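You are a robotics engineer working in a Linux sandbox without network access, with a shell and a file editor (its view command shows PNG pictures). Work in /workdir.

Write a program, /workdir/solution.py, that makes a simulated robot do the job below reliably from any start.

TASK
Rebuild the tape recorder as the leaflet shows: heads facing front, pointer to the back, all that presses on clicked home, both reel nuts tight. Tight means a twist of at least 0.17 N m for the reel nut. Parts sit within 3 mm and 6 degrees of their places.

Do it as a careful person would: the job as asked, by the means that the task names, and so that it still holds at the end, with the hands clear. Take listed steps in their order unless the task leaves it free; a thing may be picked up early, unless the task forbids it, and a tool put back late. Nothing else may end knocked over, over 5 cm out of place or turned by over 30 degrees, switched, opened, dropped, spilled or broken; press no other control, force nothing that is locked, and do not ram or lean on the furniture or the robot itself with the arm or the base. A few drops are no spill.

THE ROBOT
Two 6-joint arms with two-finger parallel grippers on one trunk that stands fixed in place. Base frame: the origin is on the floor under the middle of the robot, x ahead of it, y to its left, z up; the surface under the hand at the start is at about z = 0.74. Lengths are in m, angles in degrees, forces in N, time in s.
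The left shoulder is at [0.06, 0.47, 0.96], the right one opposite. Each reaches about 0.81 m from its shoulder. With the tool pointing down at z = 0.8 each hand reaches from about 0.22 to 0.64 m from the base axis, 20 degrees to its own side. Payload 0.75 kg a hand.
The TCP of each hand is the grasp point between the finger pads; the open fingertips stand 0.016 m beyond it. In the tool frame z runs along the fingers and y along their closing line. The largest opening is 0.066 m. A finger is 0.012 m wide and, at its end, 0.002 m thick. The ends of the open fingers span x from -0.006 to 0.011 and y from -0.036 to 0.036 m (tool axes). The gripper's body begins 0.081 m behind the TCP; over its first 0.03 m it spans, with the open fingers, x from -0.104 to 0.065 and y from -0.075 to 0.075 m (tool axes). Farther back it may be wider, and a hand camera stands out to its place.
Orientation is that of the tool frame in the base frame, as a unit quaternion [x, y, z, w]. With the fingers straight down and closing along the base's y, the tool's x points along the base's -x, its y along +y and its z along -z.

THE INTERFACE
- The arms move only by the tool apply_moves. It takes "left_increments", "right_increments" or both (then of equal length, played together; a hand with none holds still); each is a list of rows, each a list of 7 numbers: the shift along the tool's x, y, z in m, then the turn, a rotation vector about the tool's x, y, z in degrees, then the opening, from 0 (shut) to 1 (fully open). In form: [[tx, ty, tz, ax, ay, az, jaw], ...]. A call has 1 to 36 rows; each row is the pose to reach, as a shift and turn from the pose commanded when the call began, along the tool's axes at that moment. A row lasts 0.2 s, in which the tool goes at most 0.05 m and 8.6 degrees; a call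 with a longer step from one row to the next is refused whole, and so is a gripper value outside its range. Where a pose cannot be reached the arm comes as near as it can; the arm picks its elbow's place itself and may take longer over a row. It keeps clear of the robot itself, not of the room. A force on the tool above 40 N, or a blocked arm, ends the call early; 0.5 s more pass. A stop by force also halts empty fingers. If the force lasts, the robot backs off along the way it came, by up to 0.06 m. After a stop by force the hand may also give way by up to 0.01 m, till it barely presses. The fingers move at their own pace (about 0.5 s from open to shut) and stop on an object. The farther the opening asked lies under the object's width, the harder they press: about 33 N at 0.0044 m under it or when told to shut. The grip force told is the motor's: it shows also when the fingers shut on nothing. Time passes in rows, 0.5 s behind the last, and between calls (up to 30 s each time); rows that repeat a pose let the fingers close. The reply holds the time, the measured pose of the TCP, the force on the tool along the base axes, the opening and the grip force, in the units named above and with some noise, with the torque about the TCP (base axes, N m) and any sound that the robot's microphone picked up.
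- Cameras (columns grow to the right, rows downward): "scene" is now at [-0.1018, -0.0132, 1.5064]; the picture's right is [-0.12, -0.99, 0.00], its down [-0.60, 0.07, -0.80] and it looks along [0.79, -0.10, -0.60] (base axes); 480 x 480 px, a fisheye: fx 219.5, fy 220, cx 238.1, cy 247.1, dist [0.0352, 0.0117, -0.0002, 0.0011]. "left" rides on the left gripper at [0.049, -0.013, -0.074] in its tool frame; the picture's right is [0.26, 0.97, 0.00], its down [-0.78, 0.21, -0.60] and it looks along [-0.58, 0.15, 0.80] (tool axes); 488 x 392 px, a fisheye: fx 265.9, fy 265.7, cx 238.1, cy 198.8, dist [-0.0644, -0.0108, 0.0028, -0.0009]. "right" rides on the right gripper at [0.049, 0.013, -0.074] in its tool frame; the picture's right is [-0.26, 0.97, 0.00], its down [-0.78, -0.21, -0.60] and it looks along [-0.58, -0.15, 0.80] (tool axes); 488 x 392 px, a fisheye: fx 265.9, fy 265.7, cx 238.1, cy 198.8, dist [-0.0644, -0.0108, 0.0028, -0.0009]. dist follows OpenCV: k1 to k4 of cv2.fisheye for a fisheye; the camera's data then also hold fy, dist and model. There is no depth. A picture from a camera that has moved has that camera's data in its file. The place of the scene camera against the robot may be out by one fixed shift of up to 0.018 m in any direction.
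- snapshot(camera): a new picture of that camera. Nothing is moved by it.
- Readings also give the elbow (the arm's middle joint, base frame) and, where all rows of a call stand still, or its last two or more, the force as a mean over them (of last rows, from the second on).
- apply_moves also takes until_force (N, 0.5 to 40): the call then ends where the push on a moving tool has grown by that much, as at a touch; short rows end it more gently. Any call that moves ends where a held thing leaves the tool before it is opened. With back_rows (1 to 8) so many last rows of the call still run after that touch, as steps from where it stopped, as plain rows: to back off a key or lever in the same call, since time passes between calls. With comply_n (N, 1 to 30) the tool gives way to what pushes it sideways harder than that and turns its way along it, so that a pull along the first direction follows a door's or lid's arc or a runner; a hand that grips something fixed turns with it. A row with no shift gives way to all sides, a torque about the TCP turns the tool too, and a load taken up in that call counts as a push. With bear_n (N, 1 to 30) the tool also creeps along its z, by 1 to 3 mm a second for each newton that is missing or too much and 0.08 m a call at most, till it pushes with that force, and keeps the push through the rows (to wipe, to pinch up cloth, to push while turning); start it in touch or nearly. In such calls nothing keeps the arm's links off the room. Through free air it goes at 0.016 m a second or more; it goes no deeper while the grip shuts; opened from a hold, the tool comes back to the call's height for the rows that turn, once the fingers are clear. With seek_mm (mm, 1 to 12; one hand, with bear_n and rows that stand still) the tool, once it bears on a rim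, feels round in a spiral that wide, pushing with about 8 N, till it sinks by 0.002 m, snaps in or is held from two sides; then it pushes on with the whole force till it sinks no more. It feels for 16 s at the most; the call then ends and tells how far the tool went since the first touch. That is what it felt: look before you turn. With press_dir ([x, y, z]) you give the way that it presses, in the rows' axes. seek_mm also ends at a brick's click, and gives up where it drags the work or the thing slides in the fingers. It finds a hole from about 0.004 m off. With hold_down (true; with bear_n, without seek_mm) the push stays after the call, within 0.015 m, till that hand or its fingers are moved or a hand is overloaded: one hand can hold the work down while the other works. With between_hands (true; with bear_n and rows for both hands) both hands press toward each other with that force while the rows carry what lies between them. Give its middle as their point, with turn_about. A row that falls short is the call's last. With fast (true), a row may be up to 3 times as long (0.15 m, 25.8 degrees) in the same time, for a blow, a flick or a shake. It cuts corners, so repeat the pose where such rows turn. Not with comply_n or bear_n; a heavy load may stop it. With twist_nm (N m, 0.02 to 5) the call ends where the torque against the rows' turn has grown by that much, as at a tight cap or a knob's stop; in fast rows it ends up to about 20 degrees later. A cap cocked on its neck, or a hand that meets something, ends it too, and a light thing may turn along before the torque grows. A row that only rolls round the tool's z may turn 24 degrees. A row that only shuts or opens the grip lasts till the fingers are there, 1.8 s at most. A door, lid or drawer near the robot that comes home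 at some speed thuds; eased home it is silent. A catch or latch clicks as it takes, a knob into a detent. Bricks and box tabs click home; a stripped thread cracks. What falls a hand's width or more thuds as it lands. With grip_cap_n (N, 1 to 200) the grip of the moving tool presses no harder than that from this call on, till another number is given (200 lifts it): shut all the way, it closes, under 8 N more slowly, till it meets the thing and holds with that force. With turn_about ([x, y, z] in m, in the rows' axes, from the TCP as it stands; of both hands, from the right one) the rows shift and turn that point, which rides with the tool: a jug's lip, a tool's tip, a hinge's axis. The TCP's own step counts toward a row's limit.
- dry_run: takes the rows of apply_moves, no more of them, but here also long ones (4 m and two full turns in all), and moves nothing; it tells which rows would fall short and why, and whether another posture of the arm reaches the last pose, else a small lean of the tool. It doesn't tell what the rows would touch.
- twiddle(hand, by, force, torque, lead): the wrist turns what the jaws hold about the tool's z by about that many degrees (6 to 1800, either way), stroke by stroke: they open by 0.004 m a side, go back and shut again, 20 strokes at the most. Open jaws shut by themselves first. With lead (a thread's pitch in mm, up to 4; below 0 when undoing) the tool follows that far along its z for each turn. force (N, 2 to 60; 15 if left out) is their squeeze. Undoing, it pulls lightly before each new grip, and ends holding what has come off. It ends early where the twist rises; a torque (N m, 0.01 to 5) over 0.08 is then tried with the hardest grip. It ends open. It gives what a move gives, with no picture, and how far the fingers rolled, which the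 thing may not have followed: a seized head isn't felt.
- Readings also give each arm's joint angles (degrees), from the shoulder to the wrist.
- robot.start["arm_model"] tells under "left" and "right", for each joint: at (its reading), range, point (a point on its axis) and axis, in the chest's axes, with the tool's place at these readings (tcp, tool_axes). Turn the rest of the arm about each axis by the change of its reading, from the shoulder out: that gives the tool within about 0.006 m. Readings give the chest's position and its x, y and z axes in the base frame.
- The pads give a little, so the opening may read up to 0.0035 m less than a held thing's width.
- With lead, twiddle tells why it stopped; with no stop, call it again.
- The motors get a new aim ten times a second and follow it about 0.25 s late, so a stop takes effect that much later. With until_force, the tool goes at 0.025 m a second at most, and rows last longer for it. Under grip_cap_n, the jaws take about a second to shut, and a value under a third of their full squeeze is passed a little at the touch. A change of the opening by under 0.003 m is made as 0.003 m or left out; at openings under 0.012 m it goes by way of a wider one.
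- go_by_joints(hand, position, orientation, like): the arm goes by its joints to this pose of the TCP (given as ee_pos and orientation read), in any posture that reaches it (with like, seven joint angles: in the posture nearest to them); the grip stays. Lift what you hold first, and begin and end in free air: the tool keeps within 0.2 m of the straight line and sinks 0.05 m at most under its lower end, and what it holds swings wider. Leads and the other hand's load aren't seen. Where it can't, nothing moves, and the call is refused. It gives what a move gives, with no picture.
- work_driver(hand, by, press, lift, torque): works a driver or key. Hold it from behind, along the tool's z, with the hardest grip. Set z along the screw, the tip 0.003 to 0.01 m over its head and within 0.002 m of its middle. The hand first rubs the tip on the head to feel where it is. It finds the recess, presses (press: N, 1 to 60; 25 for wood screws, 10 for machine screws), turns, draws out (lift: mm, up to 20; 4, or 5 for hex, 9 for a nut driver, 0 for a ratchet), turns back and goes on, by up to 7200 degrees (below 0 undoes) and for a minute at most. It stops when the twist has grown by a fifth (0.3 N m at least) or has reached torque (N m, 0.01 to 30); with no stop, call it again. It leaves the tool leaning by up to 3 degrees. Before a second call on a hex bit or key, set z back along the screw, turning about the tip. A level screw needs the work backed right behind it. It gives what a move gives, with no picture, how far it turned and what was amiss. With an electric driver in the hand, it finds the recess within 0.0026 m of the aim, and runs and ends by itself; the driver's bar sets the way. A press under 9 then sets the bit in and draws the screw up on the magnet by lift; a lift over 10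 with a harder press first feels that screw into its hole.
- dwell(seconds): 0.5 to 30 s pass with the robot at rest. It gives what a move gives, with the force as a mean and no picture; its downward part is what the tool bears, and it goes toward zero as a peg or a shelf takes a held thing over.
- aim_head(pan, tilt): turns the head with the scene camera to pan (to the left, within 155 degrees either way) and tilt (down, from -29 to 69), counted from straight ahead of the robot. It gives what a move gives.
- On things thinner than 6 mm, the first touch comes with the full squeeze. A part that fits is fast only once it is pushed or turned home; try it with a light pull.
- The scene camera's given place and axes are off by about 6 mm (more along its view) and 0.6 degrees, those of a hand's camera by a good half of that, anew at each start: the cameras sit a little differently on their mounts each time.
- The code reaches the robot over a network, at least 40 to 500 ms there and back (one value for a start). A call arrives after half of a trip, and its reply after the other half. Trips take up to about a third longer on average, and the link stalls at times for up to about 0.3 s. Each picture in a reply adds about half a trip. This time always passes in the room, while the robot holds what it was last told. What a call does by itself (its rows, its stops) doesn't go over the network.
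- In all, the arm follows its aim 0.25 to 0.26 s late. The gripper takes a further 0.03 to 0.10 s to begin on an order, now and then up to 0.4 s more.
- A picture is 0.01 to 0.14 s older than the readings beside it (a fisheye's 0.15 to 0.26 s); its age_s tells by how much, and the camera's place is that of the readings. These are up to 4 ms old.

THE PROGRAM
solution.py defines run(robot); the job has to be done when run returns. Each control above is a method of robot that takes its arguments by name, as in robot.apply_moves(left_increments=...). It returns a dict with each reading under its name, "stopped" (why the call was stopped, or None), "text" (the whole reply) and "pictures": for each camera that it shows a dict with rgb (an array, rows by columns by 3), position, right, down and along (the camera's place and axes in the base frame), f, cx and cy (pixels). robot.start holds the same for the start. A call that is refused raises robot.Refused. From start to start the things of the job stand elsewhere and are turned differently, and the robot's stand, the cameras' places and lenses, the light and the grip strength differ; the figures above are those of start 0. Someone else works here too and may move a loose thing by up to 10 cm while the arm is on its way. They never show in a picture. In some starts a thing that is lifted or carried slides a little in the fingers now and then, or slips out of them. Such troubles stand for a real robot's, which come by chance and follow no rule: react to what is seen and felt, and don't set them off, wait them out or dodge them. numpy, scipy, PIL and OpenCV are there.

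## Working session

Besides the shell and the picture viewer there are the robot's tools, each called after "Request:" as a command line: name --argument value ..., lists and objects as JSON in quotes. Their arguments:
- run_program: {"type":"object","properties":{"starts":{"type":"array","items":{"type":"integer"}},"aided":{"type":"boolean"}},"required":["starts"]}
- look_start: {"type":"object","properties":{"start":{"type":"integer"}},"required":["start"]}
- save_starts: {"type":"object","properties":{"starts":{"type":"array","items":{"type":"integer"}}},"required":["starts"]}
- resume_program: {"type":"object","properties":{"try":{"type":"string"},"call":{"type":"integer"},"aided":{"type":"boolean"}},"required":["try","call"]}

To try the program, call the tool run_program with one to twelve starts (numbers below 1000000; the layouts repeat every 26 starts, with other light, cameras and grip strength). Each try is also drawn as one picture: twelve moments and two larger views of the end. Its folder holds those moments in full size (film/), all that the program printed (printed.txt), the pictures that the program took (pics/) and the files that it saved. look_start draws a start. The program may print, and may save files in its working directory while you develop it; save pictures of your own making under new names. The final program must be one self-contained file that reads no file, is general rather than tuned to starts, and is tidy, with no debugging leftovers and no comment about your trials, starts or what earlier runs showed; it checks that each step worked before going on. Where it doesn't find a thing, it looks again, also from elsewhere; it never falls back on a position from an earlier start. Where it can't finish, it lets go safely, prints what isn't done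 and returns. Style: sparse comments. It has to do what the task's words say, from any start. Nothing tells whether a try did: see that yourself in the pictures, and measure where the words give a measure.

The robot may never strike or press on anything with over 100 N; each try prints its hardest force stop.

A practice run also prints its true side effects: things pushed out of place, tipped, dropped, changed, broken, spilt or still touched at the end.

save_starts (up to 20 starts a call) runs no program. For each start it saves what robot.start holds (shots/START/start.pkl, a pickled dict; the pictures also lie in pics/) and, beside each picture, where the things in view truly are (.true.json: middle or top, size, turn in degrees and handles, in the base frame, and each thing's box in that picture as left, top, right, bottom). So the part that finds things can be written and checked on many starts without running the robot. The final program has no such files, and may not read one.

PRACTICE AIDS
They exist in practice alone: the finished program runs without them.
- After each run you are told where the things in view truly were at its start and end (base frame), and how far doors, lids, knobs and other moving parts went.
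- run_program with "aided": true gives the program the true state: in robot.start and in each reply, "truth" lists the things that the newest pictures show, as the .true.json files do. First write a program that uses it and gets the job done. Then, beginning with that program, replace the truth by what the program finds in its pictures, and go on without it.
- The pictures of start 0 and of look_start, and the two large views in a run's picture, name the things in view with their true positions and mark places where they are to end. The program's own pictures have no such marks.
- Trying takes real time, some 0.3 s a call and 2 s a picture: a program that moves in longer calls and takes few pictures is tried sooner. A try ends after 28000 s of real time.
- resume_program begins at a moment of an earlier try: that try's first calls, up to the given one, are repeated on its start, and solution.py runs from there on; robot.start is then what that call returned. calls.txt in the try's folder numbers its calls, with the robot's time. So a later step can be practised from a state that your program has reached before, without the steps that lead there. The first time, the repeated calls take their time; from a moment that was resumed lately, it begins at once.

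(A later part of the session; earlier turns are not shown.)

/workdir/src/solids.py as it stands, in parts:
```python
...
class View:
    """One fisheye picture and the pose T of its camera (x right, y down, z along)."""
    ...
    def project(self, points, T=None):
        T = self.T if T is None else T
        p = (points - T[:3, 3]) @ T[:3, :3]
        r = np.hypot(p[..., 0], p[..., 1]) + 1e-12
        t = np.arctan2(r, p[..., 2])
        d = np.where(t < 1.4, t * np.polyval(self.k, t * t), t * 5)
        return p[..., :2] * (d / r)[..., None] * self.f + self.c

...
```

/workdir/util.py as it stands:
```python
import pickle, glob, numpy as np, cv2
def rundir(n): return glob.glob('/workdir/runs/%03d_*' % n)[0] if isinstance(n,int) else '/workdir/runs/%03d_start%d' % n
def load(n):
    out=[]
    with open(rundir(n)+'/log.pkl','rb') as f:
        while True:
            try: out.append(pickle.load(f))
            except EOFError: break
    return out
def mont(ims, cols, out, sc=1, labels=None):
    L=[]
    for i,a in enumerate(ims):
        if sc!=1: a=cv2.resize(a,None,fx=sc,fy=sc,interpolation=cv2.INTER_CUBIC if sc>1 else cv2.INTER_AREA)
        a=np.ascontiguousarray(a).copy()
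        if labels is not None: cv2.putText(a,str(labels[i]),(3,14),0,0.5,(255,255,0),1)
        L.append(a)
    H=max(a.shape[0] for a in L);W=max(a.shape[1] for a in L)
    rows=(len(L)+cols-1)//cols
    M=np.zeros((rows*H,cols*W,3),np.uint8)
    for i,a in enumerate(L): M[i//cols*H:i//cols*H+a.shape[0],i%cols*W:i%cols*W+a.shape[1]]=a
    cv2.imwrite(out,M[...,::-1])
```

View /workdir/start0/pics/000_scene.png

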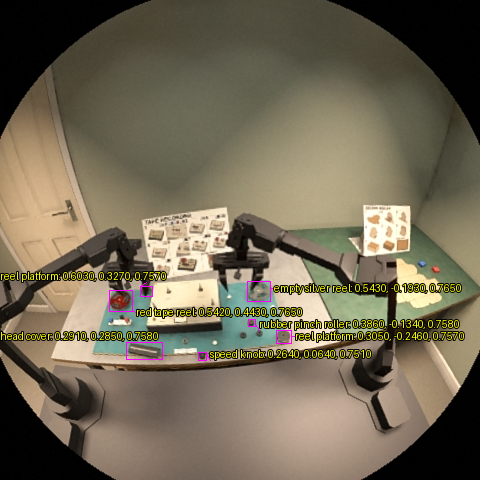

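```bash
cd /workdir && ls runs runs/008_start0 v shots/0 shots/0/pics && cat runs/008_start52/out.txt | cut -c1-330 && cat runs/008_start0/out.txt | cut -c1-300 | tail -32
```

```text
runs:
002_start1
003_start0
004_start0
005_start0
006_start0
007_start0
007_start1
007_start2
008_start0
008_start26
008_start52
008_start78

runs/008_start0:
calls.txt
film
film.png
log.pkl
out.txt
pics
printed.txt
solution.py

shots/0:
pics
start.pkl

shots/0/pics:
000_left.json
000_left.png
000_left.true.json
000_right.json
000_right.png
000_right.true.json
000_scene.json
000_scene.png
000_scene.true.json

v:
a.png
b.png
h0.png
h1.png
s0.png
s1.png
left 0.8209357718226271
right 0.8837491467684807
 miss [ 0.41 -0.23 -1.05 -0.11  0.04 -0.11]
3 cal left sup 0.89 corr [-1.2   0.06 -1.7   0.04  0.07  0.12] drift [-0.01  0.09 -0.39 -0.    0.02  0.01]
 miss [0.27 0.19 0.32 0.43 0.07 0.23]
5 cal left sup 0.87 corr [-1.42 -0.53 -0.71 -0.03  0.03  0.  ] drift [-0.57 -0.23 -0.73  0.01  0.02  0.01]
8 pre cover left sup 0.69 corr [-0.15  0.38 -0.55  0.11  0.04 -0.04] drift [-0.68  0.23 -0.91  0.1   0.04 -0.03]
 part [-185.82  160.08    0.12] 0.93
  settle ['9.8', '1.2', '0.2'] [-0.09  0.13  0.04 -0.01 -0.13 -0.05]
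11 at tool [-187.39  156.72   19.56] F [ 0.8 -1.7  2.6] open 52.1 sq 0 | 
  miss [-0.76  0.57 -1.55  0.03  0.13  0.01]
12 shut tool [-188.16  156.95   19.19] F [ 0.04 -0.47  4.04] open 37.3 sq 31 | 
14 up tool [-189.35  157.19   89.02] F [ 0.1 -1.3 -5.6] open 37.3 sq 31 | 
18 over cover sup 0.88 corr [-1.44 -0.13  1.4  -0.17 -0.19  0.03] held [-0.48 -0.36  0.13  1.7   0.34  0.05] 0.89
  settle ['9.4', '0.9', '0.9', '0.7'] [-0.38 -0.42 -0.36  0.07  0.14  0.13]
22 seek [-2.55 -0.6   1.36] 8.5s tool [-55.13   5.21 107.38] F [ 0.45 -0.83  8.29] open 37.3 sq 31 | stopped in row 3 (left hand): it sank and bears again, or is held from two sides; the commanded pose is now the measured one
23 in sup 0.84 corr [ 0.34 -0.2  -0.21  0.04 -0.    0.04] held [ 0.47 -0.1  -0.33  0.43  2.2   0.  ] 0.90
   truth (array([-51.5,   8. ,  95.7]), -90.0, 3)
24 push 14 [-1.99 -0.73  0.78] tool [-54.61   4.99 106.78] F [-4.6   4.73  6.52] open 37.3 sq 31 | 
25 push 19 [-2.04 -0.9   0.4 ] tool [-54.69   4.79 106.4 ] F [-1.16  1.51 13.37] open 37.3 sq 31 | 
26 in sup 0.84 corr [-0.11  0.21  0.22  0.02  0.    0.02] held [ 0.48 -0.11 -0.33  0.49  2.22 -0.  ] 0.90
28 open tool [-51.2    2.12 112.24] F [ 0.47 -0.11 -3.98] open 44.6 sq 1 | 
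29 away tool [-48.33  -1.71 165.44] F [ 0.  -0.1 -5.7] open 44.2 sq 0 | 
30 after cover left sup 0.65 corr [ 0.11 -0.1  -0.38 -0.03  0.08 -0.07] drift [-0.22  0.13 -0.12 -0.01 -0.   -0.02]
   truth (array([-47.5,   8. ,  98.7]), -94.0, 6)
  settle ['17.8', '0.4'] [-0.1   0.4   0.18 -0.3  -0.18  0.01]
33 thumb 10 [-0.89  0.96 -2.01] tool [-48.89   8.96 115.69] F [-6.11  5.19 15.03] open 0.0 sq 22 | 
34 thumb 18 [-0.85  0.87 -2.06] tool [-48.85   8.87 115.64] F [-2.07  2.02 15.65] open 0.0 sq 22 | 
35 thumb 26 [-0.75  0.77 -2.36] tool [-48.75   8.77 115.34] F [-1.25  0.46 26.37] open 0.0 sq 22 | 
36 thumb 32 [-0.56  0.87 -2.67] tool [-48.56   8.87 115.03] F [ 4.47 -5.02 37.44] open 0.0 sq 21 | 
39  left sup 0.73 corr [ 2.1   0.73 -0.06  0.02 -0.04 -0.05] drift [ 1.55  0.68 -0.11  0.01 -0.04 -0.08]
   truth (array([-45.5,   8. ,  92.7]), -96.0, 7)
42 pre guide roller left sup 0.69 corr [ 1.93  0.17 -0.16  0.04  0.12  0.12] drift [ 2.49  0.64 -0.19  0.    0.09 -0.01]
 part [-150.95    1.2    -0.01] 0.72
  settle ['7.4', '0.9'] [ 0.63  0.5  -0.37 -0.13  0.03 -0.04]
44 at tool [-146.32    2.02   19.53] F [ 0.5 -0.1  3.6] open 33.0 sq 0 | 
  miss [ 0.63  0.81 -0.45 -0.07  0.09 -0.02]
45 shut tool [-146.31    2.01   19.24] F [ 1.44 -0.33  2.31] open 18.8 sq 31 | 
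47 up tool [-145.77    3.47   91.09] F [ 0.   0.6 -4.9] open 18.8 sq 31 | 
  settle ['8.0', '1.0'] [ 0.28  0.67  0.66 -0.12 -0.01  0.38]
[-2.72  0.61 23.85]
54 seek [ 1.31 -0.6  -0.82] 10.1s tool [-25.62 114.67  97.5 ] F [ 0.06 -0.02  9.27] open 18.8 sq 33 | stopped in row 3 (left hand): it sank and bears again, or is held from two sides; the commanded pose is now the measured one
55 in sup 0.75 corr [ 0.07  0.38 -0.18 -0.08  0.08  0.01] held [-0.01  0.11 -0.21 -0.83 -1.52 -0.07] 0.71
57 open tool [-23.46 113.4  102.32] F [ 0.01 -0.49 -4.51] open 25.8 sq 0 | 
58 away tool [-20.79 110.56 154.48] F [-0.1 -0.5 -4.6] open 25.8 sq 0 | 
59 after guide roller left sup 0.74 corr [-0.05 -0.29 -0.08  0.06 -0.03 -0.06] drift [-0.11 -0.33 -0.09 -0.06 -0.01 -0.11]
   truth (array([-29.5, 116. ,  86.7]), 122.0, 0)
62 pre cap left sup 0.71 corr [-0.15  0.44 -0.28  0.07 -0.09  0.05] drift [ 0.03  0.09 -0.1  -0.   -0.07 -0.05]
 part [-166.47 -111.05    0.02] 0.63
  settle ['8.6', '0.9'] [-0.16 -0.7   0.5  -0.06  0.03  0.09]
64 at tool [-162.73 -111.74   20.12] F [-0.8 -0.4  3.2] open 28.7 sq 0 | 
  miss [-0.26 -0.69  1.1  -0.09 -0.04  0.11]
65 shut tool [-162.92 -111.33   19.34] F [-0.06 -0.22  2.43] open 13.9 sq 33 | 
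67 up tool [-162.64 -111.54   88.53] F [ 0.5  0.9 -4.1] open 13.9 sq 33 | 
71 over cap sup 0.79 corr [-0.18 -0.19  0.06 -0.03 -0.01  0.  ] held [ 1.91  0.01  0.48  1.05  6.1  -0.27] 0.27
  settle ['5.6', '3.1', '1.8', '0.4'] [-0.27 -0.16 -0.19 -0.04 -0.01  0.08]
75 seek [ 0.72 -0.45 -0.13] 15.0s tool [-27.2  114.52 114.78] F [ 1.12 -0.88  9.36] open 13.9 sq 33 | stopped in row 3 (left hand): it sank and bears again, or is held from two sides; the commanded pose is now the measured one
76 push 15 [ 1.02 -0.72 -0.47] tool [-26.93 114.29 114.45] F [-0.02  0.48  8.11] open 13.9 sq 33 | 
77 push 20 [ 0.9  -0.55 -1.23] tool [-27.01 114.41 113.68] F [-4.5   2.89 14.36] open 13.9 sq 33 | 
78 in sup 0.78 corr [0.01 0.07 0.25 0.02 0.03 0.06] held [ 2.11 -0.47  0.19 -1.82 -7.49  0.03] 0.58
80 open tool [-22.63 111.92 121.08] F [ 0.8  -0.38 -3.83] open 20.7 sq 0 | 
81 away tool [-17.38 108.08 175.06] F [ 0.8 -0.7 -4.3] open 20.7 sq 0 | 
82 after cap left sup 0.75 corr [-0.23 -0.03 -0.82 -0.05 -0.03 -0.09] drift [-0.27 -0.14 -0.53 -0.05 -0.06 -0.06]
   truth (array([-29.5, 116. , 101.7]), -74.0, 0)
  settle ['17.5', '0.2'] [-0.09 -0.11 -0.17  0.2   0.1  -0.13]
85 thumb 10 [0.06 0.26 0.9 ] tool [-26.18 114.89 121.4 ] F [ 1.42 -0.53 19.44] open 0.0 sq 26 | heard: snap
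86 thumb 18 [0.16 0.35 0.79] tool [-26.08 114.98 121.29] F [ 4.15 -2.9  25.9 ] open 0.0 sq 26 | 
87 thumb 26 [0.57 0.45 0.41] tool [-25.67 115.08 120.91] F [-2.29  0.72 36.27] open 0.0 sq 26 | 
88 thumb 32 [1.01 0.84 1.92] tool [-25.23 115.47 122.42] F [ 0.45 -0.32 41.02] open 0.0 sq 0 | stops so far: 1, the hardest at 41 N / stopped in row 3 (left hand): the force on the tool passed its limit at 41 N (the readings are from after the stop); the commanded pose is now the measured one
91  left sup 0.80 corr [-0.76 -0.02  0.09  0.04 -0.02  0.03] drift [-0.65 -0.1  -0.37 -0.01 -0.07 -0.02]
   truth (array([-29.5, 116. ,  99.7]), -74.0, 0)
```

```bash
cd /workdir && cat runs/008_start78/out.txt | cut -c1-300; cat runs/008_start26/out.txt | cut -c1-300 | head -30; cat shots/0/pics/000_left.true.json | head -c 1500
```

```text
left 0.7804183109156213
right 0.8924006558118013
 miss [ 0.01 -3.01  0.53 -0.04  0.13 -0.01]
3 cal left sup 0.85 corr [-3.83  2.   -2.46 -0.31 -0.18  0.3 ] drift [ 0.09 -0.04 -0.13 -0.11 -0.1   0.07]
 miss [ 1.29  0.8  -1.63 -0.09 -0.03  0.11]
5 cal left sup 0.83 corr [ 1.23 -0.94 -0.34  0.07  0.03  0.03] drift [ 0.21 -0.39 -0.31 -0.04 -0.    0.05]
8 pre platform left sup 0.64 corr [ 0.84 -0.89  1.97  0.18 -0.18  0.02] drift [ 0.17  0.05  0.43  0.13 -0.1   0.05]
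 part [125.82 202.01   0.07] 0.70
  settle ['12.3', '2.6', '1.3'] [ 1.18 -0.93  1.75 -0.16 -0.46  0.08]
12 at tool [129.88 201.14  29.48] F [-5.9  2.   8.8] open 66.0 sq 0 | 
  miss [ 3.51 -1.07  8.93 -0.61 -1.01  0.44]
13 shut tool [130.84 205.36  29.8 ] F [-4.7   2.38  9.29] open 0.0 sq 26 | 
15 up tool [132.08 204.45  99.12] F [ 1.5 -0.1 -4.3] open 0.0 sq 26 | 
19 over platform sup 0.82 corr [-0.69  0.64 -0.29 -0.36 -0.16 -0.12] held [ 0.25 -0.24  0.1   0.44  5.24 -0.25] 0.04
  settle ['6.9', '1.1', '1.4', '1.2'] [-1.06  0.21 -2.44 -0.02 -0.09 -0.1 ]
24 seek [-15.27 -11.76 -11.84] 15.1s tool [39.11 55.18 87.37] F [-0.25  0.28  8.61] open 0.0 sq 26 | stopped in row 3 (left hand): it sank and bears again, or is held from two sides; the commanded pose is now the measured one
25 seek [-10.44 -14.93 -11.96] 17.7s tool [43.28 52.65 87.31] F [-0.78  0.31  9.91] open 0.0 sq 26 | 
26 in sup 0.67 corr [ 0.5  -0.35 -0.05  0.11  0.2   0.03] held [-2.53 -0.08  0.2   2.55  2.58 -1.03] 0.04
   truth (array([132.5, 191. ,   5.7]), -5.0, 0)
27 push 14 [-10.04 -15.04 -12.56] tool [43.9  52.22 86.69] F [-2.12  0.94 14.01] open 0.0 sq 26 | 
28 push 19 [-10.27 -14.8  -12.83] tool [43.75 52.25 86.41] F [-5.35  2.99 19.84] open 0.0 sq 26 | 
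30 open tool [46.95 49.75 89.53] F [-0.5  -0.77 -1.77] open 6.0 sq 0 | 
31 away tool [ 52.64  49.71 136.15] F [ 0.5  0.3 -4.8] open 6.0 sq 0 | 
32 after platform left sup 0.84 corr [-0.4   0.13 -0.72 -0.04 -0.21 -0.04] drift [-0.1  -0.05 -0.36 -0.08 -0.18 -0.05]
   truth (array([132.5, 191. ,   5.7]), -5.0, 0)
36 pre red reel left sup 0.95 corr [ 0.79 -0.38  0.77  0.03  0.06  0.17] drift [ 0.3  -0.16  0.14 -0.04 -0.09  0.09]
 part [ 65.3  318.62   9.12] 0.46
  settle ['10.1', '1.3', '0.9'] [-0.74  0.11  0.53  0.01  0.22 -0.14]
39 at tool [ 68.43 317.97  26.96] F [1.6 1.  3.8] open 66.0 sq 0 | 
  miss [-0.64  0.72 -0.16  0.1  -0.16 -0.02]
40 shut tool [ 69.33 316.85  26.92] F [-2.08  0.36  3.48] open 54.1 sq 33 | 
42 up tool [ 66.71 316.97  92.41] F [ 3.  -0.5 -4.5] open 54.1 sq 33 | 
46 over red reel sup 0.80 corr [-0.8   0.85  0.11 -0.16 -0.04 -0.13] held [ 0.12  0.09 -0.31 -0.22 -1.34  0.01] 0.54
  settle ['8.1', '1.5', '5.5', '4.4'] [-0.44  0.79 -1.35  0.15  0.07 -0.04]
51 seek [  1.06   0.14 -11.25] 6.0s tool [57.39 65.52 87.14] F [-0.29  0.2   5.61] open 54.1 sq 33 | stopped in row 3 (left hand): it sank and bears again, or is held from two sides; the commanded pose is now the measured one
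52 in sup 0.76 corr [ 0.5   0.15  0.35 -0.1   0.09 -0.02] held [ 0.11 -0.06 -0.14 -0.11  0.7  -0.2 ] 0.47
   truth (array([53.5, 68. , 75.7]), -120.0, 1)
54 open tool [58.56 65.28 88.49] F [ 6.37 -3.73 -3.23] open 61.1 sq 0 | 
55 away tool [ 60.44  63.79 137.23] F [ 1.3 -1.2 -4.1] open 61.1 sq 0 | 
56 after red reel left sup 0.67 corr [-0.52 -0.26 -0.4   0.08 -0.15  0.05] drift [-0.24  0.06  0.15 -0.11 -0.14  0.02]
   truth (array([53.5, 68. , 74.7]), -120.0, 0)
left 0.7928967466339272
right 0.8844449663767038
 miss [ 0.99  2.94 -3.81  0.53  0.27  0.26]
3 cal left sup 0.87 corr [-2.01 -0.74 -1.47 -0.01 -0.19  0.14] drift [-0.09 -0.11 -0.27  0.02 -0.11  0.07]
 miss [ 0.6  -0.02  1.2  -0.14 -0.38  0.17]
5 cal left sup 0.84 corr [-1.65 -0.19 -0.19  0.06 -0.03  0.05] drift [-0.08  0.04 -0.15  0.07 -0.13  0.07]
8 pre red head left sup 0.72 corr [ 2.46  0.66  0.59 -0.26 -0.12  0.26] drift [ 0.62  0.12  0.09 -0.14 -0.12  0.14]
 part [-51.52 252.94   9.59] 0.69
  settle ['10.0', '0.5'] [ 0.02 -0.1  -0.52  0.07 -0.13  0.13]
10 at tool [-48.6  252.83  32.44] F [ 0.7 -1.   3.4] open 26.0 sq 0 | 
  miss [ 0.12 -0.09 -0.15  0.07 -0.22  0.03]
11 shut tool [-49.07 252.26  31.91] F [ 0.31 -0.26  3.39] open 14.8 sq 33 | 
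13 up tool [-47.45 252.58 102.09] F [ 0.8  0.6 -5. ] open 14.8 sq 33 | 
17 over red head sup 0.86 corr [-1.22 -0.07 -0.51  0.11 -0.16 -0.24] held [-0.   -0.48 -0.18  0.44 -0.77  0.34] 0.53
  settle ['7.1', '0.2'] [ 0.   -0.18 -0.08 -0.17  0.17 -0.13]
19 seek [-0.16  0.09 -0.21] 13.8s tool [-46.72   8.26  99.63] F [ 0.92 -0.85  9.46] open 14.8 sq 33 | heard: snap / stopped in row 3 (left hand): it sank and bears again, or is held from two sides; the commanded pose is now the measured one
20 in sup 0.86 corr [ 0.23 -0.18 -0.47  0.05 -0.04 -0.02] held [ 0.09 -0.14 -0.21 -0.06  0.18  0.21] 0.50
   truth (array([-51.5,   8. ,  82.7]), -89.0, 0)
21 push 14 [ 0.14 -0.03 -0.83] tool [-46.44   8.12  99.01] F [-5.19  4.45  3.83] open 14.8 sq 33 | 
22 push 19 [ 0.24 -0.13 -1.03] tool [-46.34   8.02  98.81] F [-0.31  0.11 12.03] open 14.8 sq 32 | 
23 in sup 0.87 corr [-0.08  0.03  0.33  0.01 -0.01  0.  ] held [ 0.11 -0.13 -0.23 -0.13  0.22  0.29] 0.50
25 open tool [-43.72   5.34 107.43] F [ 1.78 -1.61 -4.36] open 22.0 sq 0 | 
26 away tool [-40.     1.33 162.6 ] F [ 0.7  0.4 -4. ] open 21.8 sq 0 | 
27 after red head left sup 0.84 corr [-0.66  0.21 -0.49 -0.05 -0.03 -0.04] drift [-0.32  0.1  -0.37 -0.02 -0.18 -0.08]
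   truth (array([-51.5,   7. ,  82.7]), -89.0, 3)
  settle ['19.6', '1.0', '1.7'] [-1.28  0.39 -0.44 -0.01  0.21  0.06]
32 thumb 10 [0.14 1.46 0.21] tool [-45.86   9.46 111.51] F [-0.09  0.49 19.8 ] open 0.0 sq 26 | 
33 thumb 18 [ 0.15  1.47 -0.07] tool [-45.85   9.47 111.23] F [-4.12  4.29 27.4 ] open 0.0 sq 26 | 
34 thumb 26 [ 0.14  1.48 -0.28] tool [-45.86   9.48 111.02] F [-5.38  4.85 31.82] open 0.0 sq 25 | 
35 thumb 32 [-0.26  0.46  1.38] tool [-46.26   8.46 112.68] F [-0.52  0.61 38.89] open 0.0 sq 0 | stops so far: 1, the hardest at 41 N / stopped in row 3 (left hand): the force on the tool passed its limit at 41 N (the readings are from after the stop); the commanded pose is now the measured one
{"time_s": 0.0, "things": [{"name": "guide roller", "centre": [0.326, 0.126, 0.758], "size": [0.019, 0.019, 0.014], "yaw": 139.0, "tilt": 0, "foot_top_z": [0.751, 0.765], "box": [129, 30, 151, 49]}, {"name": "guide roller", "centre": [0.378, -0.23, 0.758], "size": [0.019, 0.019, 0.014], "yaw": 173.0, "tilt": 0, "foot_top_z": [0.751, 0.765], "box": [-18, 77, -11, 90]}, {"name": "rubber pinch roller", "centre": [0.386, -0.134, 0.758], "size": [0.025, 0.025, 0.014], "yaw": -13.0, "tilt": 0, "foot_top_z": [0.751, 0.765], "box": [-3, 71, 17, 97]}, {"name": "reel platform", "centre": [0.603, 0.327, 0.757], "size": [0.054, 0.053, 0.012], "yaw": -5.0, "tilt": 0, "foot_top_z": [0.751, 0.763], "box": [224, 211, 256, 238]}, {"name": "reel platform", "centre": [0.305, -0.246, 0.757], "size": [0.054, 0.053, 0.012], "yaw": -42.0, "tilt": 0, "foot_top_z": [0.751, 0.763]}, {"name": "red tape reel", "centre": [0.542, 0.443, 0.765], "size": [0.101, 0.101, 0.011], "yaw": -110.0, "tilt": 0, "foot_top_z": [0.76, 0.771], "box": [285, 185, 326, 234]}, {"name": "empty silver reel", "centre": [0.543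, -0.193, 0.765], "size": [0.101, 0.101, 0.011], "yaw": -70.0, "tilt": 0, "foot_top_z": [0.76, 0.771], "box": [-17, 132, 5, 153]}, {"name": "black erase head", "centre": [0.447, 0.417, 0.759], "size": [0.016, 0.019, 0.027], "yaw": 32.0, "tilt": 90, "foot_top_z": [0.751, 0.767], "box": [312, 151, 329, 167]}, {"name": "red record head", "centre": [0.422, 0.377, 0.766], "size": [0.016, 0.019, 0.027], "yaw": -
```

```bash
cd /workdir && cat > t_lay.py <<'E'
import json,glob,numpy as np
for s in range(20):
    seen={}
    for f in glob.glob(f'shots/{s}/pics/*.true.json'):
        d=json.load(open(f))
        for t in (d if isinstance(d,list) else d['things']):
            seen[(t['name'],tuple(np.round(t.get('centre',t.get('top')),2)))]=t
    deck=[t for t in seen.values() if 'chassis' in t['name'] or 'deck' in t['name']]
    O=np.array(deck[0].get('centre',deck[0].get('top'))) if deck else np.zeros(3)
    O[2]=.7513
    print(s,O[:2],' | '.join('%s %d,%d,%d t%d'%(t['name'].replace(' ','')[:9],*((np.array(t.get('centre',t.get('top')))-O)*1000),t.get('tilt',0)) for t in seen.values() if not any(k in t['name'] for k in ('chassis','deck','tape reel','silver','leaflet','rack','stand','mat'))))
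E
python t_lay.py
```

```text
0 [0. 0.] guideroll 326,126,6 t0 | guideroll 378,-230,6 t0 | rubberpin 386,-134,6 t0 | reelplatf 603,327,5 t0 | reelplatf 305,-246,5 t0 | blackeras 447,417,7 t90 | redrecord 422,377,14 t0 | blueplayh 422,453,14 t0 | headcover 291,285,6 t0 | rollercap 527,-61,4 t0 | rollercap 311,14,4 t0 | rollercap 448,-236,4 t0 | speedknob 264,64,0 t90 | reelnut 332,-95,6 t0
1 [0. 0.] guideroll 608,-214,6 t0 | guideroll 418,-202,6 t0 | rubberpin 268,-194,1 t36 | reelplatf 552,179,5 t0 | reelplatf 373,-366,5 t0 | blackeras 422,265,14 t0 | redrecord 422,227,14 t0 | blueplayh 397,307,7 t90 | headcover 287,219,6 t0 | rollercap 330,3,4 t0 | rollercap 278,-253,4 t0 | rollercap 281,-73,4 t0 | speedknob 253,94,0 t90 | reelnut 332,-245,6 t0
2 [0. 0.] guideroll 373,-125,6 t0 | guideroll 375,-308,6 t0 | rubberpin 319,-187,2 t40 | reelplatf 653,237,5 t0 | reelplatf 706,-148,-5 t0 | blackeras 472,315,14 t0 | redrecord 472,277,14 t0 | blueplayh 472,353,14 t0 | headcover 374,147,6 t0 | rollercap 318,22,-4 t86 | rollercap 303,-122,-6 t0 | rollercap 492,-332,4 t0 | speedknob 310,268,0 t86 | reelnut 400,-184,6 t0
3 [0. 0.] guideroll 414,-205,6 t0 | guideroll 382,-70,6 t0 | rubberpin 526,-248,6 t0 | reelplatf 602,179,5 t0 | reelplatf 684,-230,1 t15 | blackeras 472,265,14 t0 | redrecord 472,227,14 t0 | blueplayh 472,303,14 t0 | headcover 370,151,6 t0 | rollercap 363,-13,4 t0 | rollercap 302,-370,-6 t180 | rollercap 358,-401,4 t0 | speedknob 304,121,-2 t0 | reelnut 370,-227,6 t0
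4 [0. 0.] guideroll 348,2,6 t0 | guideroll 427,-387,6 t0 | rubberpin 319,-384,2 t44 | reelplatf 596,166,5 t0 | reelplatf 602,-229,5 t0 | blackeras 472,265,14 t0 | redrecord 472,227,14 t0 | blueplayh 472,303,14 t0 | headcover 377,194,6 t0 | rollercap 345,-193,4 t0 | rollercap 307,-90,-6 t0 | rollercap 482,-344,4 t0 | speedknob 306,252,0 t90 | reelnut 382,-245,6 t0
5 [ 0.527 -0.075] guideroll -220,16,-4 t0 | guideroll -183,-350,6 t0 | rubberpin -212,-99,0 t29 | reelplatf 98,192,5 t0 | blackeras -55,290,14 t0 | redrecord -55,252,14 t0 | blueplayh -55,328,14 t0 | headcover -157,337,6 t0 | rollercap -170,33,4 t0 | rollercap -144,-4,4 t0 | speedknob -151,154,8 t0 | reelnut -158,-208,6 t0 | reelnut -145,-282,6 t0
6 [0. 0.] guideroll 448,-259,6 t0 | guideroll 302,-127,-4 t0 | rubberpin 396,-374,1 t37 | reelplatf 602,229,5 t0 | reelplatf 321,-223,3 t21 | blackeras 472,315,14 t0 | redrecord 472,277,14 t0 | blueplayh 472,353,14 t0 | headcover 352,223,6 t0 | rollercap 600,-187,4 t0 | rollercap 346,-322,4 t0 | speedknob 479,436,0 t90 | reelnut 382,-195,6 t0 | reelnut 382,-257,6 t0
7 [0. 0.] guideroll 475,-338,6 t0 | guideroll 368,-338,6 t0 | rubberpin 574,-152,6 t0 | reelplatf 650,234,5 t0 | reelplatf 458,-208,5 t0 | blackeras 472,315,14 t0 | redrecord 472,277,14 t0 | blueplayh 472,353,14 t0 | headcover 335,198,6 t0 | rollercap 349,-73,4 t0 | rollercap 524,-180,4 t0 | speedknob 311,24,0 t90 | reelnut 370,-186,6 t0 | reelnut 380,-231,6 t0
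8 [0. 0.] guideroll 262,108,-4 t0 | guideroll 439,-81,6 t0 | rubberpin 267,-98,1 t32 | reelplatf 314,255,5 t0 | reelplatf 607,-88,5 t0 | blackeras 422,415,14 t0 | redrecord 422,377,14 t0 | blueplayh 422,453,14 t0 | headcover 355,466,6 t0 | rollercap 289,-26,4 t0 | rollercap 344,-189,4 t0 | speedknob 265,392,2 t34 | reelnut 315,-76,6 t0 | reelnut 314,-147,6 t0
9 [0. 0.] guideroll 389,-116,6 t0 | guideroll 660,-98,6 t0 | rubberpin 351,-20,6 t0 | reelplatf 323,180,4 t23 | reelplatf 602,-129,5 t0 | blackeras 472,365,14 t0 | redrecord 472,327,14 t0 | blueplayh 472,403,14 t0 | headcover 353,397,6 t0 | rollercap 306,19,-6 t0 | rollercap 365,115,4 t0 | rollercap 469,-278,4 t0 | reelnut 371,-162,6 t0 | reelnut 382,-207,6 t0
10 [0. 0.] guideroll 514,-387,-4 t0 | guideroll 384,1,6 t0 | reelplatf 635,231,5 t0 | reelplatf 602,-179,5 t0 | blackeras 472,315,14 t0 | redrecord 472,277,14 t0 | blueplayh 472,353,14 t0 | headcover 373,310,6 t0 | rollercap 499,-342,4 t0 | rollercap 301,-21,-6 t0 | rollercap 548,-205,4 t0 | speedknob 458,438,0 t90 | reelnut 382,-195,6 t0 | reelnut 382,-257,6 t0
11 [0. 0.] guideroll 474,-187,6 t0 | guideroll 341,-174,6 t0 | rubberpin 695,-140,-4 t0 | reelplatf 346,224,5 t0 | reelplatf 346,30,5 t0 | blackeras 446,365,7 t90 | redrecord 454,306,7 t90 | blueplayh 452,431,7 t90 | headcover 406,430,6 t0 | rollercap 440,-311,4 t0 | rollercap 407,-168,4 t0 | speedknob 493,449,8 t0 | reelnut 363,-134,6 t0 | reelnut 382,-207,6 t0
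12 [0. 0.] guideroll 344,-81,6 t0 | guideroll 447,-315,6 t0 | rubberpin 318,-278,1 t37 | reelplatf 470,341,0 t12 | reelplatf 333,-417,5 t0 | blackeras 472,215,14 t0 | redrecord 472,177,14 t0 | blueplayh 456,276,7 t90 | headcover 362,162,6 t0 | rollercap 428,-402,4 t0 | rollercap 305,-222,-6 t180 | speedknob 692,249,-2 t0 | reelnut 382,-295,6 t0 | reelnut 387,-368,6 t0
13 [0. 0.] guideroll 465,-140,6 t0 | guideroll 309,5,-1 t90 | rubberpin 694,-129,-4 t0 | reelplatf 355,133,5 t0 | reelplatf 584,-125,5 t0 | blackeras 472,365,14 t0 | redrecord 445,326,7 t90 | blueplayh 472,403,14 t0 | headcover 368,421,6 t0 | rollercap 389,186,4 t0 | rollercap 318,-49,-6 t0 | rollercap 454,-277,4 t0 | speedknob 356,258,8 t0 | reelnut 382,-145,6 t0
14 [0. 0.] guideroll 342,-109,6 t0 | guideroll 544,-155,6 t0 | rubberpin 694,-260,-4 t0 | reelplatf 362,64,5 t0 | reelplatf 321,-321,3 t22 | blackeras 472,315,14 t0 | redrecord 472,277,14 t0 | blueplayh 488,375,7 t90 | headcover 387,244,6 t0 | rollercap 497,-301,4 t0 | rollercap 465,-193,4 t0 | speedknob 694,337,-2 t0 | reelnut 382,-195,6 t0 | reelnut 382,-257,6 t0
15 [0. 0.] guideroll 330,-202,6 t0 | guideroll 637,-284,-4 t0 | rubberpin 396,-243,6 t0 | reelplatf 303,143,5 t0 | reelplatf 603,-222,5 t0 | blackeras 422,265,14 t0 | redrecord 422,227,14 t0 | blueplayh 422,303,14 t0 | headcover 325,296,6 t0 | rollercap 289,-108,4 t0 | rollercap 299,-10,4 t0 | rollercap 341,-378,4 t0 | reelnut 332,-245,6 t0 | reelnut 313,-295,6 t0
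16 [0. 0.] guideroll 365,-208,6 t0 | guideroll 319,-292,6 t0 | rubberpin 645,-180,-4 t0 | reelplatf 650,291,-5 t0 | reelplatf 288,-58,5 t0 | blackeras 422,365,14 t0 | redrecord 422,327,14 t0 | blueplayh 422,403,14 t0 | headcover 339,434,6 t0 | rollercap 268,-137,-6 t0 | rollercap 367,-268,4 t0 | rollercap 429,-260,4 t0 | speedknob 449,458,8 t0 | reelnut 332,-145,6 t0
17 [0. 0.] guideroll 376,-137,6 t0 | guideroll 268,-204,-1 t90 | rubberpin 381,-288,6 t0 | reelplatf 474,271,5 t0 | reelplatf 437,-237,5 t0 | blackeras 434,365,14 t8 | redrecord 422,327,14 t0 | blueplayh 422,403,14 t0 | headcover 356,322,6 t0 | rollercap 327,129,4 t0 | rollercap 648,-158,-6 t0 | rollercap 312,75,4 t0 | speedknob 279,420,8 t0 | reelnut 326,-164,6 t0
18 [0. 0.] guideroll 309,-67,6 t0 | guideroll 395,-279,6 t0 | rubberpin 647,-218,-4 t0 | reelplatf 582,275,5 t0 | reelplatf 552,-129,5 t0 | blackeras 422,365,14 t0 | redrecord 422,327,14 t0 | blueplayh 422,403,14 t0 | headcover 335,384,6 t0 | rollercap 302,31,4 t0 | rollercap 284,-145,4 t0 | rollercap 616,-100,4 t0 | speedknob 333,71,8 t0 | reelnut 359,-132,6 t0
19 [0. 0.] guideroll 305,-89,6 t0 | guideroll 298,-236,6 t0 | rubberpin 324,-352,6 t0 | reelplatf 552,179,5 t0 | reelplatf 307,-450,-5 t0 | blackeras 422,265,14 t0 | redrecord 422,227,14 t0 | headcover 339,160,6 t0 | rollercap 493,-480,-6 t0 | rollercap 645,-333,-6 t0 | rollercap 420,-280,4 t0 | speedknob 324,58,8 t0 | reelnut 332,-245,6 t0 | reelnut 332,-307,6 t0
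```

```bash
cd /workdir && cat > t_lay.py <<'E'
import json,glob,numpy as np,cv2,pickle
im=np.full((700,1300,3),255,np.uint8)
def P(x,y): return int(650-y*1.2),int(330-x*1.2)
cv2.rectangle(im,P(138,388.5),P(-197.7,-388.5),(150,150,60),1);cv2.rectangle(im,P(115,145),P(-115,-145),(0,0,0),1)
col={'guide':(200,0,0),'rubbe':(0,0,0),'reel p':(0,140,0),'head c':(128,128,128),'roller':(0,160,220),'speed':(200,0,200),'reel n':(0,0,255),'black':(90,90,0),'red re':(90,90,0),'blue':(90,90,0)}
L={}
for s in range(20):
    seen={}
    for f in glob.glob(f'shots/{s}/pics/*.true.json'):
        for t in json.load(open(f))['things']:
            seen[(t['name'],tuple(np.round(t.get('centre',t.get('top')),2)))]=t
    r=[t for t in seen.values() if 'red tape' in t['name']] or [t for t in seen.values() if 'silver' in t['name']]
    O=np.array(r[0]['centre'])-[.0655,.318 if 'red' in r[0]['name'] else -.318,0];O[2]=.7513
    L[s]=(O,list(seen.values()))
    print(s,O[:2].round(3),[(t['name'],t['yaw']) for t in seen.values() if 'reel' in t['name'] and ('tape' in t['name'] or 'silver' in t['name'])], [(t['name'],((np.array(t['centre'])-O)*1000).round(),t['yaw'],t['size']) for t in seen.values() if not any(t['name'].startswith(k) for k in list(col)+['red tape','empty'])])
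    for t in seen.values():
        p=(np.array(t['centre'])-O)*1000
        for k,c in col.items():
            if t['name'].startswith(k):
                cv2.circle(im,P(*p[:2]),int(min(t['size'][:2])*600),c,2 if t['tilt']>5 else 1); cv2.putText(im,str(s),P(p[0]-3,p[1]+5),0,.3,c,1)
cv2.imwrite('v/a.png',im); pickle.dump(L,open('layouts.pkl','wb'))
E
python t_lay.py
```

```text
0 [0.477 0.125] [('red tape reel', -110.0), ('empty silver reel', -70.0)] []
1 [ 0.478 -0.025] [('red tape reel', -110.0), ('empty silver reel', -70.0)] []
2 [0.528 0.025] [('red tape reel', -110.0), ('empty silver reel', -70.0)] []
3 [ 0.526 -0.025] [('red tape reel', -110.0), ('empty silver reel', -70.0)] []
4 [ 0.528 -0.025] [('red tape reel', -110.0), ('empty silver reel', -70.0)] []
5 [ 0.528 -0.075] [('red tape reel', -110.0), ('empty silver reel', -70.0)] [('tape recorder deck', array([-0.,  0., 52.]), -90.0, [0.29, 0.23, 0.104])]
6 [0.528 0.025] [('red tape reel', -110.0), ('empty silver reel', -70.0)] []
7 [0.528 0.025] [('red tape reel', -110.0), ('empty silver reel', -70.0)] []
8 [0.478 0.125] [('red tape reel', -110.0), ('empty silver reel', -70.0)] []
9 [0.528 0.075] [('red tape reel', -110.0), ('empty silver reel', -70.0)] []
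10 [0.526 0.025] [('red tape reel', -110.0), ('empty silver reel', -70.0)] []
11 [0.526 0.075] [('red tape reel', -110.0), ('empty silver reel', -70.0)] []
12 [ 0.528 -0.075] [('red tape reel', -110.0), ('empty silver reel', -70.0)] []
13 [0.528 0.075] [('red tape reel', -110.0), ('empty silver reel', -70.0)] []
14 [0.528 0.025] [('red tape reel', -110.0), ('empty silver reel', -70.0)] []
15 [ 0.478 -0.025] [('red tape reel', -110.0), ('empty silver reel', -70.0)] []
16 [0.478 0.075] [('red tape reel', -110.0), ('empty silver reel', -70.0)] []
17 [0.477 0.075] [('red tape reel', -110.0), ('empty silver reel', -70.0)] []
18 [0.477 0.075] [('red tape reel', -110.0), ('empty silver reel', -70.0)] []
19 [ 0.477 -0.025] [('red tape reel', -110.0), ('empty silver reel', -70.0)] []
```

View /workdir/v/a.png

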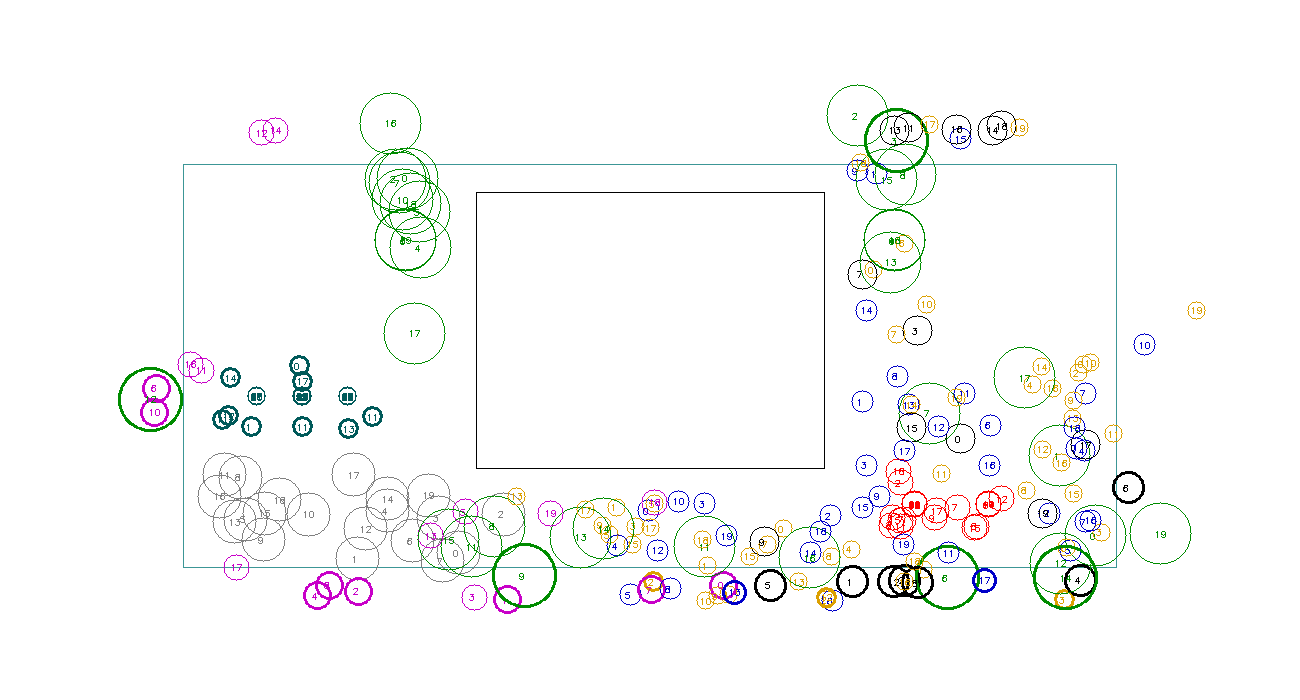

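```bash
cd /workdir && cat runs/008_start26/out.txt | cut -c1-260 | tail -20; cat > t1.py <<'E'
from lib import *
import pickle
ims=[]
for s in (2,6,11,13,19,12):
    st=pickle.load(open(f'shots/{s}/start.pkl','rb'))
    ims.append(st['pictures']['left' if s in (2,11,12) else 'right']['rgb'][::-1,::-1])
mont(ims,3,'v/a.png',1.2)
E
python t1.py
```

```text
47 up tool [-50.01 324.88 101.3 ] F [ 2.5  0.8 -4.2] open 17.2 sq 33 | stops so far: 1, the hardest at 41 N
51 over blue head sup 0.73 corr [-0.23  0.41  0.05  0.06 -0.22  0.15] held [ 2.4  -0.19 -0.78  0.18 -0.45 -0.4 ] 0.71
  settle ['8.9', '0.5'] [-0.26  0.3  -0.36  0.16 -0.07 -0.06]
53 seek [ 3.7  -3.91  8.23] 17.8s tool [-48.54 -31.97 107.43] F [-0.46  0.26  9.77] open 17.2 sq 33 | stops so far: 1, the hardest at 41 N
54 in sup 0.72 corr [-0.13  0.31  0.21  0.03  0.03 -0.  ] held [ 0.02  0.02 -0.1   0.9   0.77  1.31] 0.68
   truth (array([-48.5, -27. ,  90.7]), -93.0, 1)
55 push 14 [ 3.65 -3.88  8.32] tool [-48.5  -32.02 107.52] F [-5.33  4.4  16.9 ] open 17.2 sq 33 | stops so far: 1, the hardest at 41 N
56 push 19 [ 3.6  -4.    7.86] tool [-48.49 -32.2  107.04] F [-5.77  4.95 22.47] open 17.2 sq 33 | stops so far: 1, the hardest at 41 N
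57 in sup 0.70 corr [-0.08  0.48  0.43 -0.   -0.03  0.04] held [ 0.01  0.08 -0.3   0.88  0.46  0.99] 0.62
59 open tool [-43.48 -36.34 111.84] F [ 2.31 -2.35  0.3 ] open 24.2 sq 0 | stops so far: 1, the hardest at 41 N
60 away tool [-40.06 -38.01 154.34] F [ 0.9 -1.5 -3.9] open 24.2 sq 0 | stops so far: 1, the hardest at 41 N
61 after blue head left sup 0.70 corr [-0.19 -0.35 -1.04 -0.06  0.08 -0.11] drift [-0.45  0.65 -0.22 -0.01  0.1  -0.  ]
   truth (array([-91.5, -33. ,  80.7]), -86.0, 180)
  settle ['17.9', '1.2', '1.4'] [ 0.17  0.42  0.17  0.04 -0.16 -0.11]
66 thumb 10 [ -4.58   4.54 -17.03] tool [-54.58 -21.46  94.27] F [ 1.99 -2.41  6.61] open 0.0 sq 24 | stops so far: 1, the hardest at 41 N
67 thumb 18 [ -4.59   4.54 -17.04] tool [-54.59 -21.46  94.26] F [ 2.61 -3.96  7.23] open 0.0 sq 24 | stops so far: 1, the hardest at 41 N
68 thumb 26 [ -4.58   4.45 -17.22] tool [-54.58 -21.55  94.08] F [-0.8  -0.04 13.55] open 0.0 sq 25 | stops so far: 1, the hardest at 41 N
69 thumb 32 [ -4.57   4.35 -17.51] tool [-54.57 -21.65  93.79] F [-1.71  0.97 21.46] open 0.0 sq 24 | stops so far: 1, the hardest at 41 N
72  left sup 0.72 corr [ 0.45  0.48 -0.49  0.24 -0.05  0.01] drift [ 0.06  1.29 -0.76  0.21  0.05  0.  ]
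   truth (array([-91.5, -33. ,  80.7]), -86.0, 180)
```

View /workdir/v/a.png

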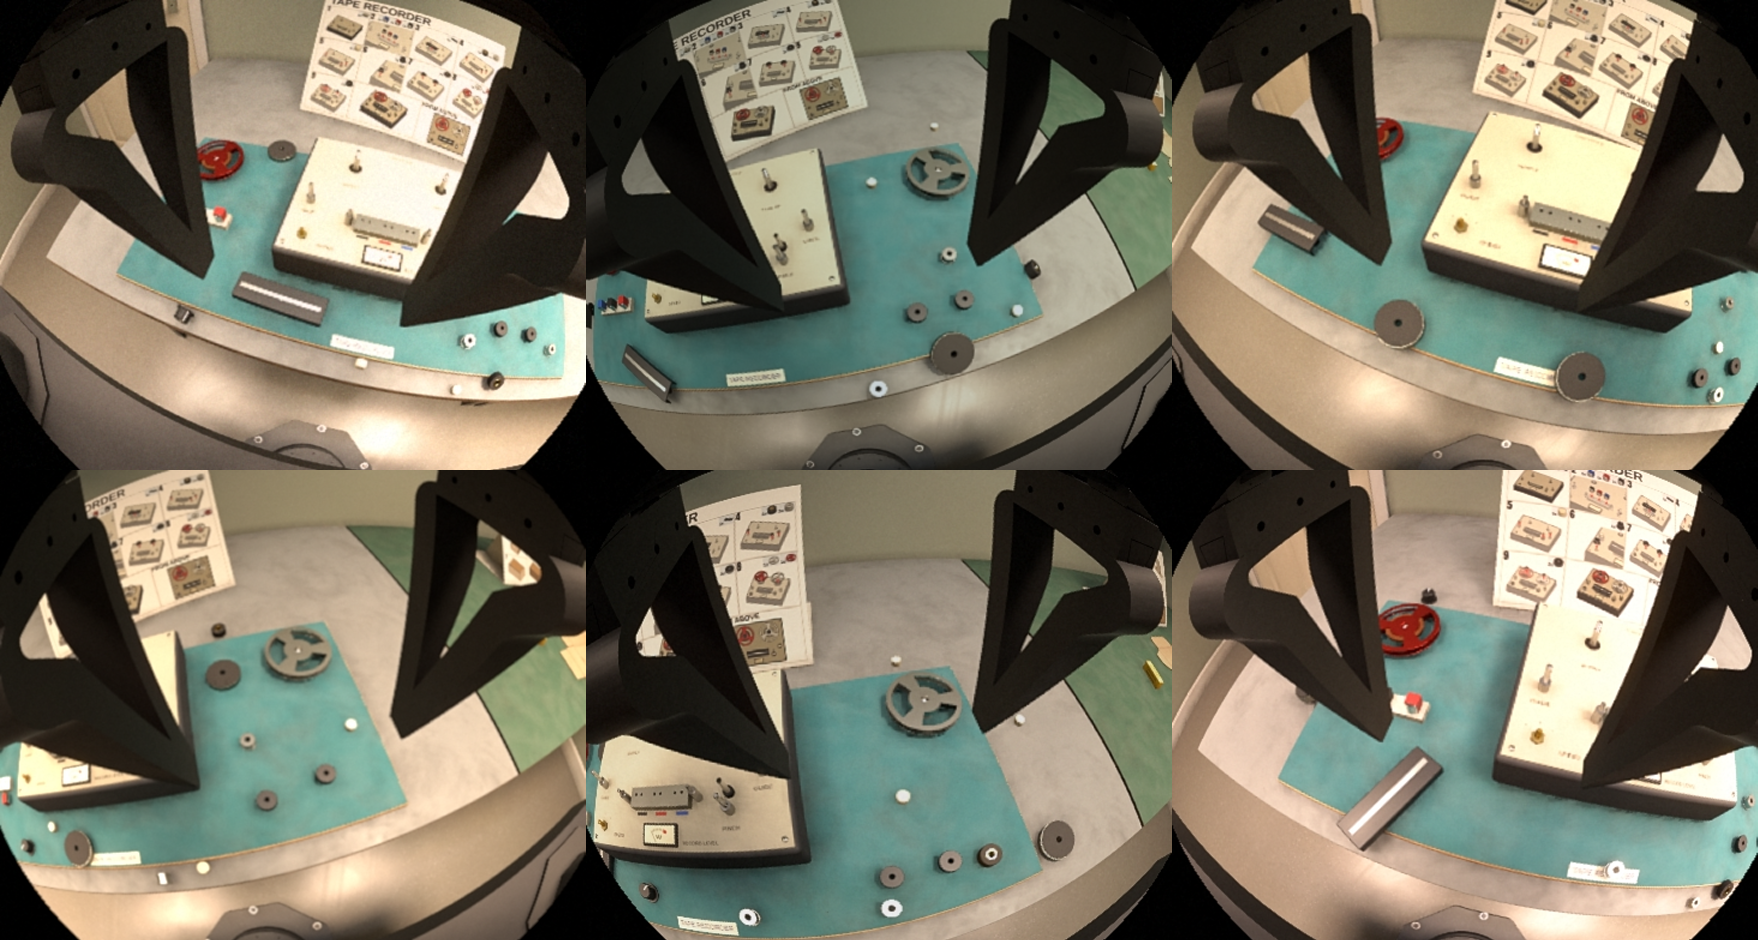

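```bash
cd /workdir && cat > t1.py <<'E'
from lib import *
import pickle
L=pickle.load(open('layouts.pkl','rb'))
ims=[]
for s in range(20):
    st=pickle.load(open(f'shots/{s}/start.pkl','rb'))
    v=View(st['pictures']['scene']); O=L[s][0]
    uv=v.project(O+[.1,0,.08]).astype(int)
    ims.append(st['pictures']['scene']['rgb'][uv[1]-75:uv[1]+85,max(0,uv[0]-115):uv[0]+115])
mont(ims,5,'v/a.png',1.6,list(range(20)))
E
python t1.py
```

```text
(no output)
```

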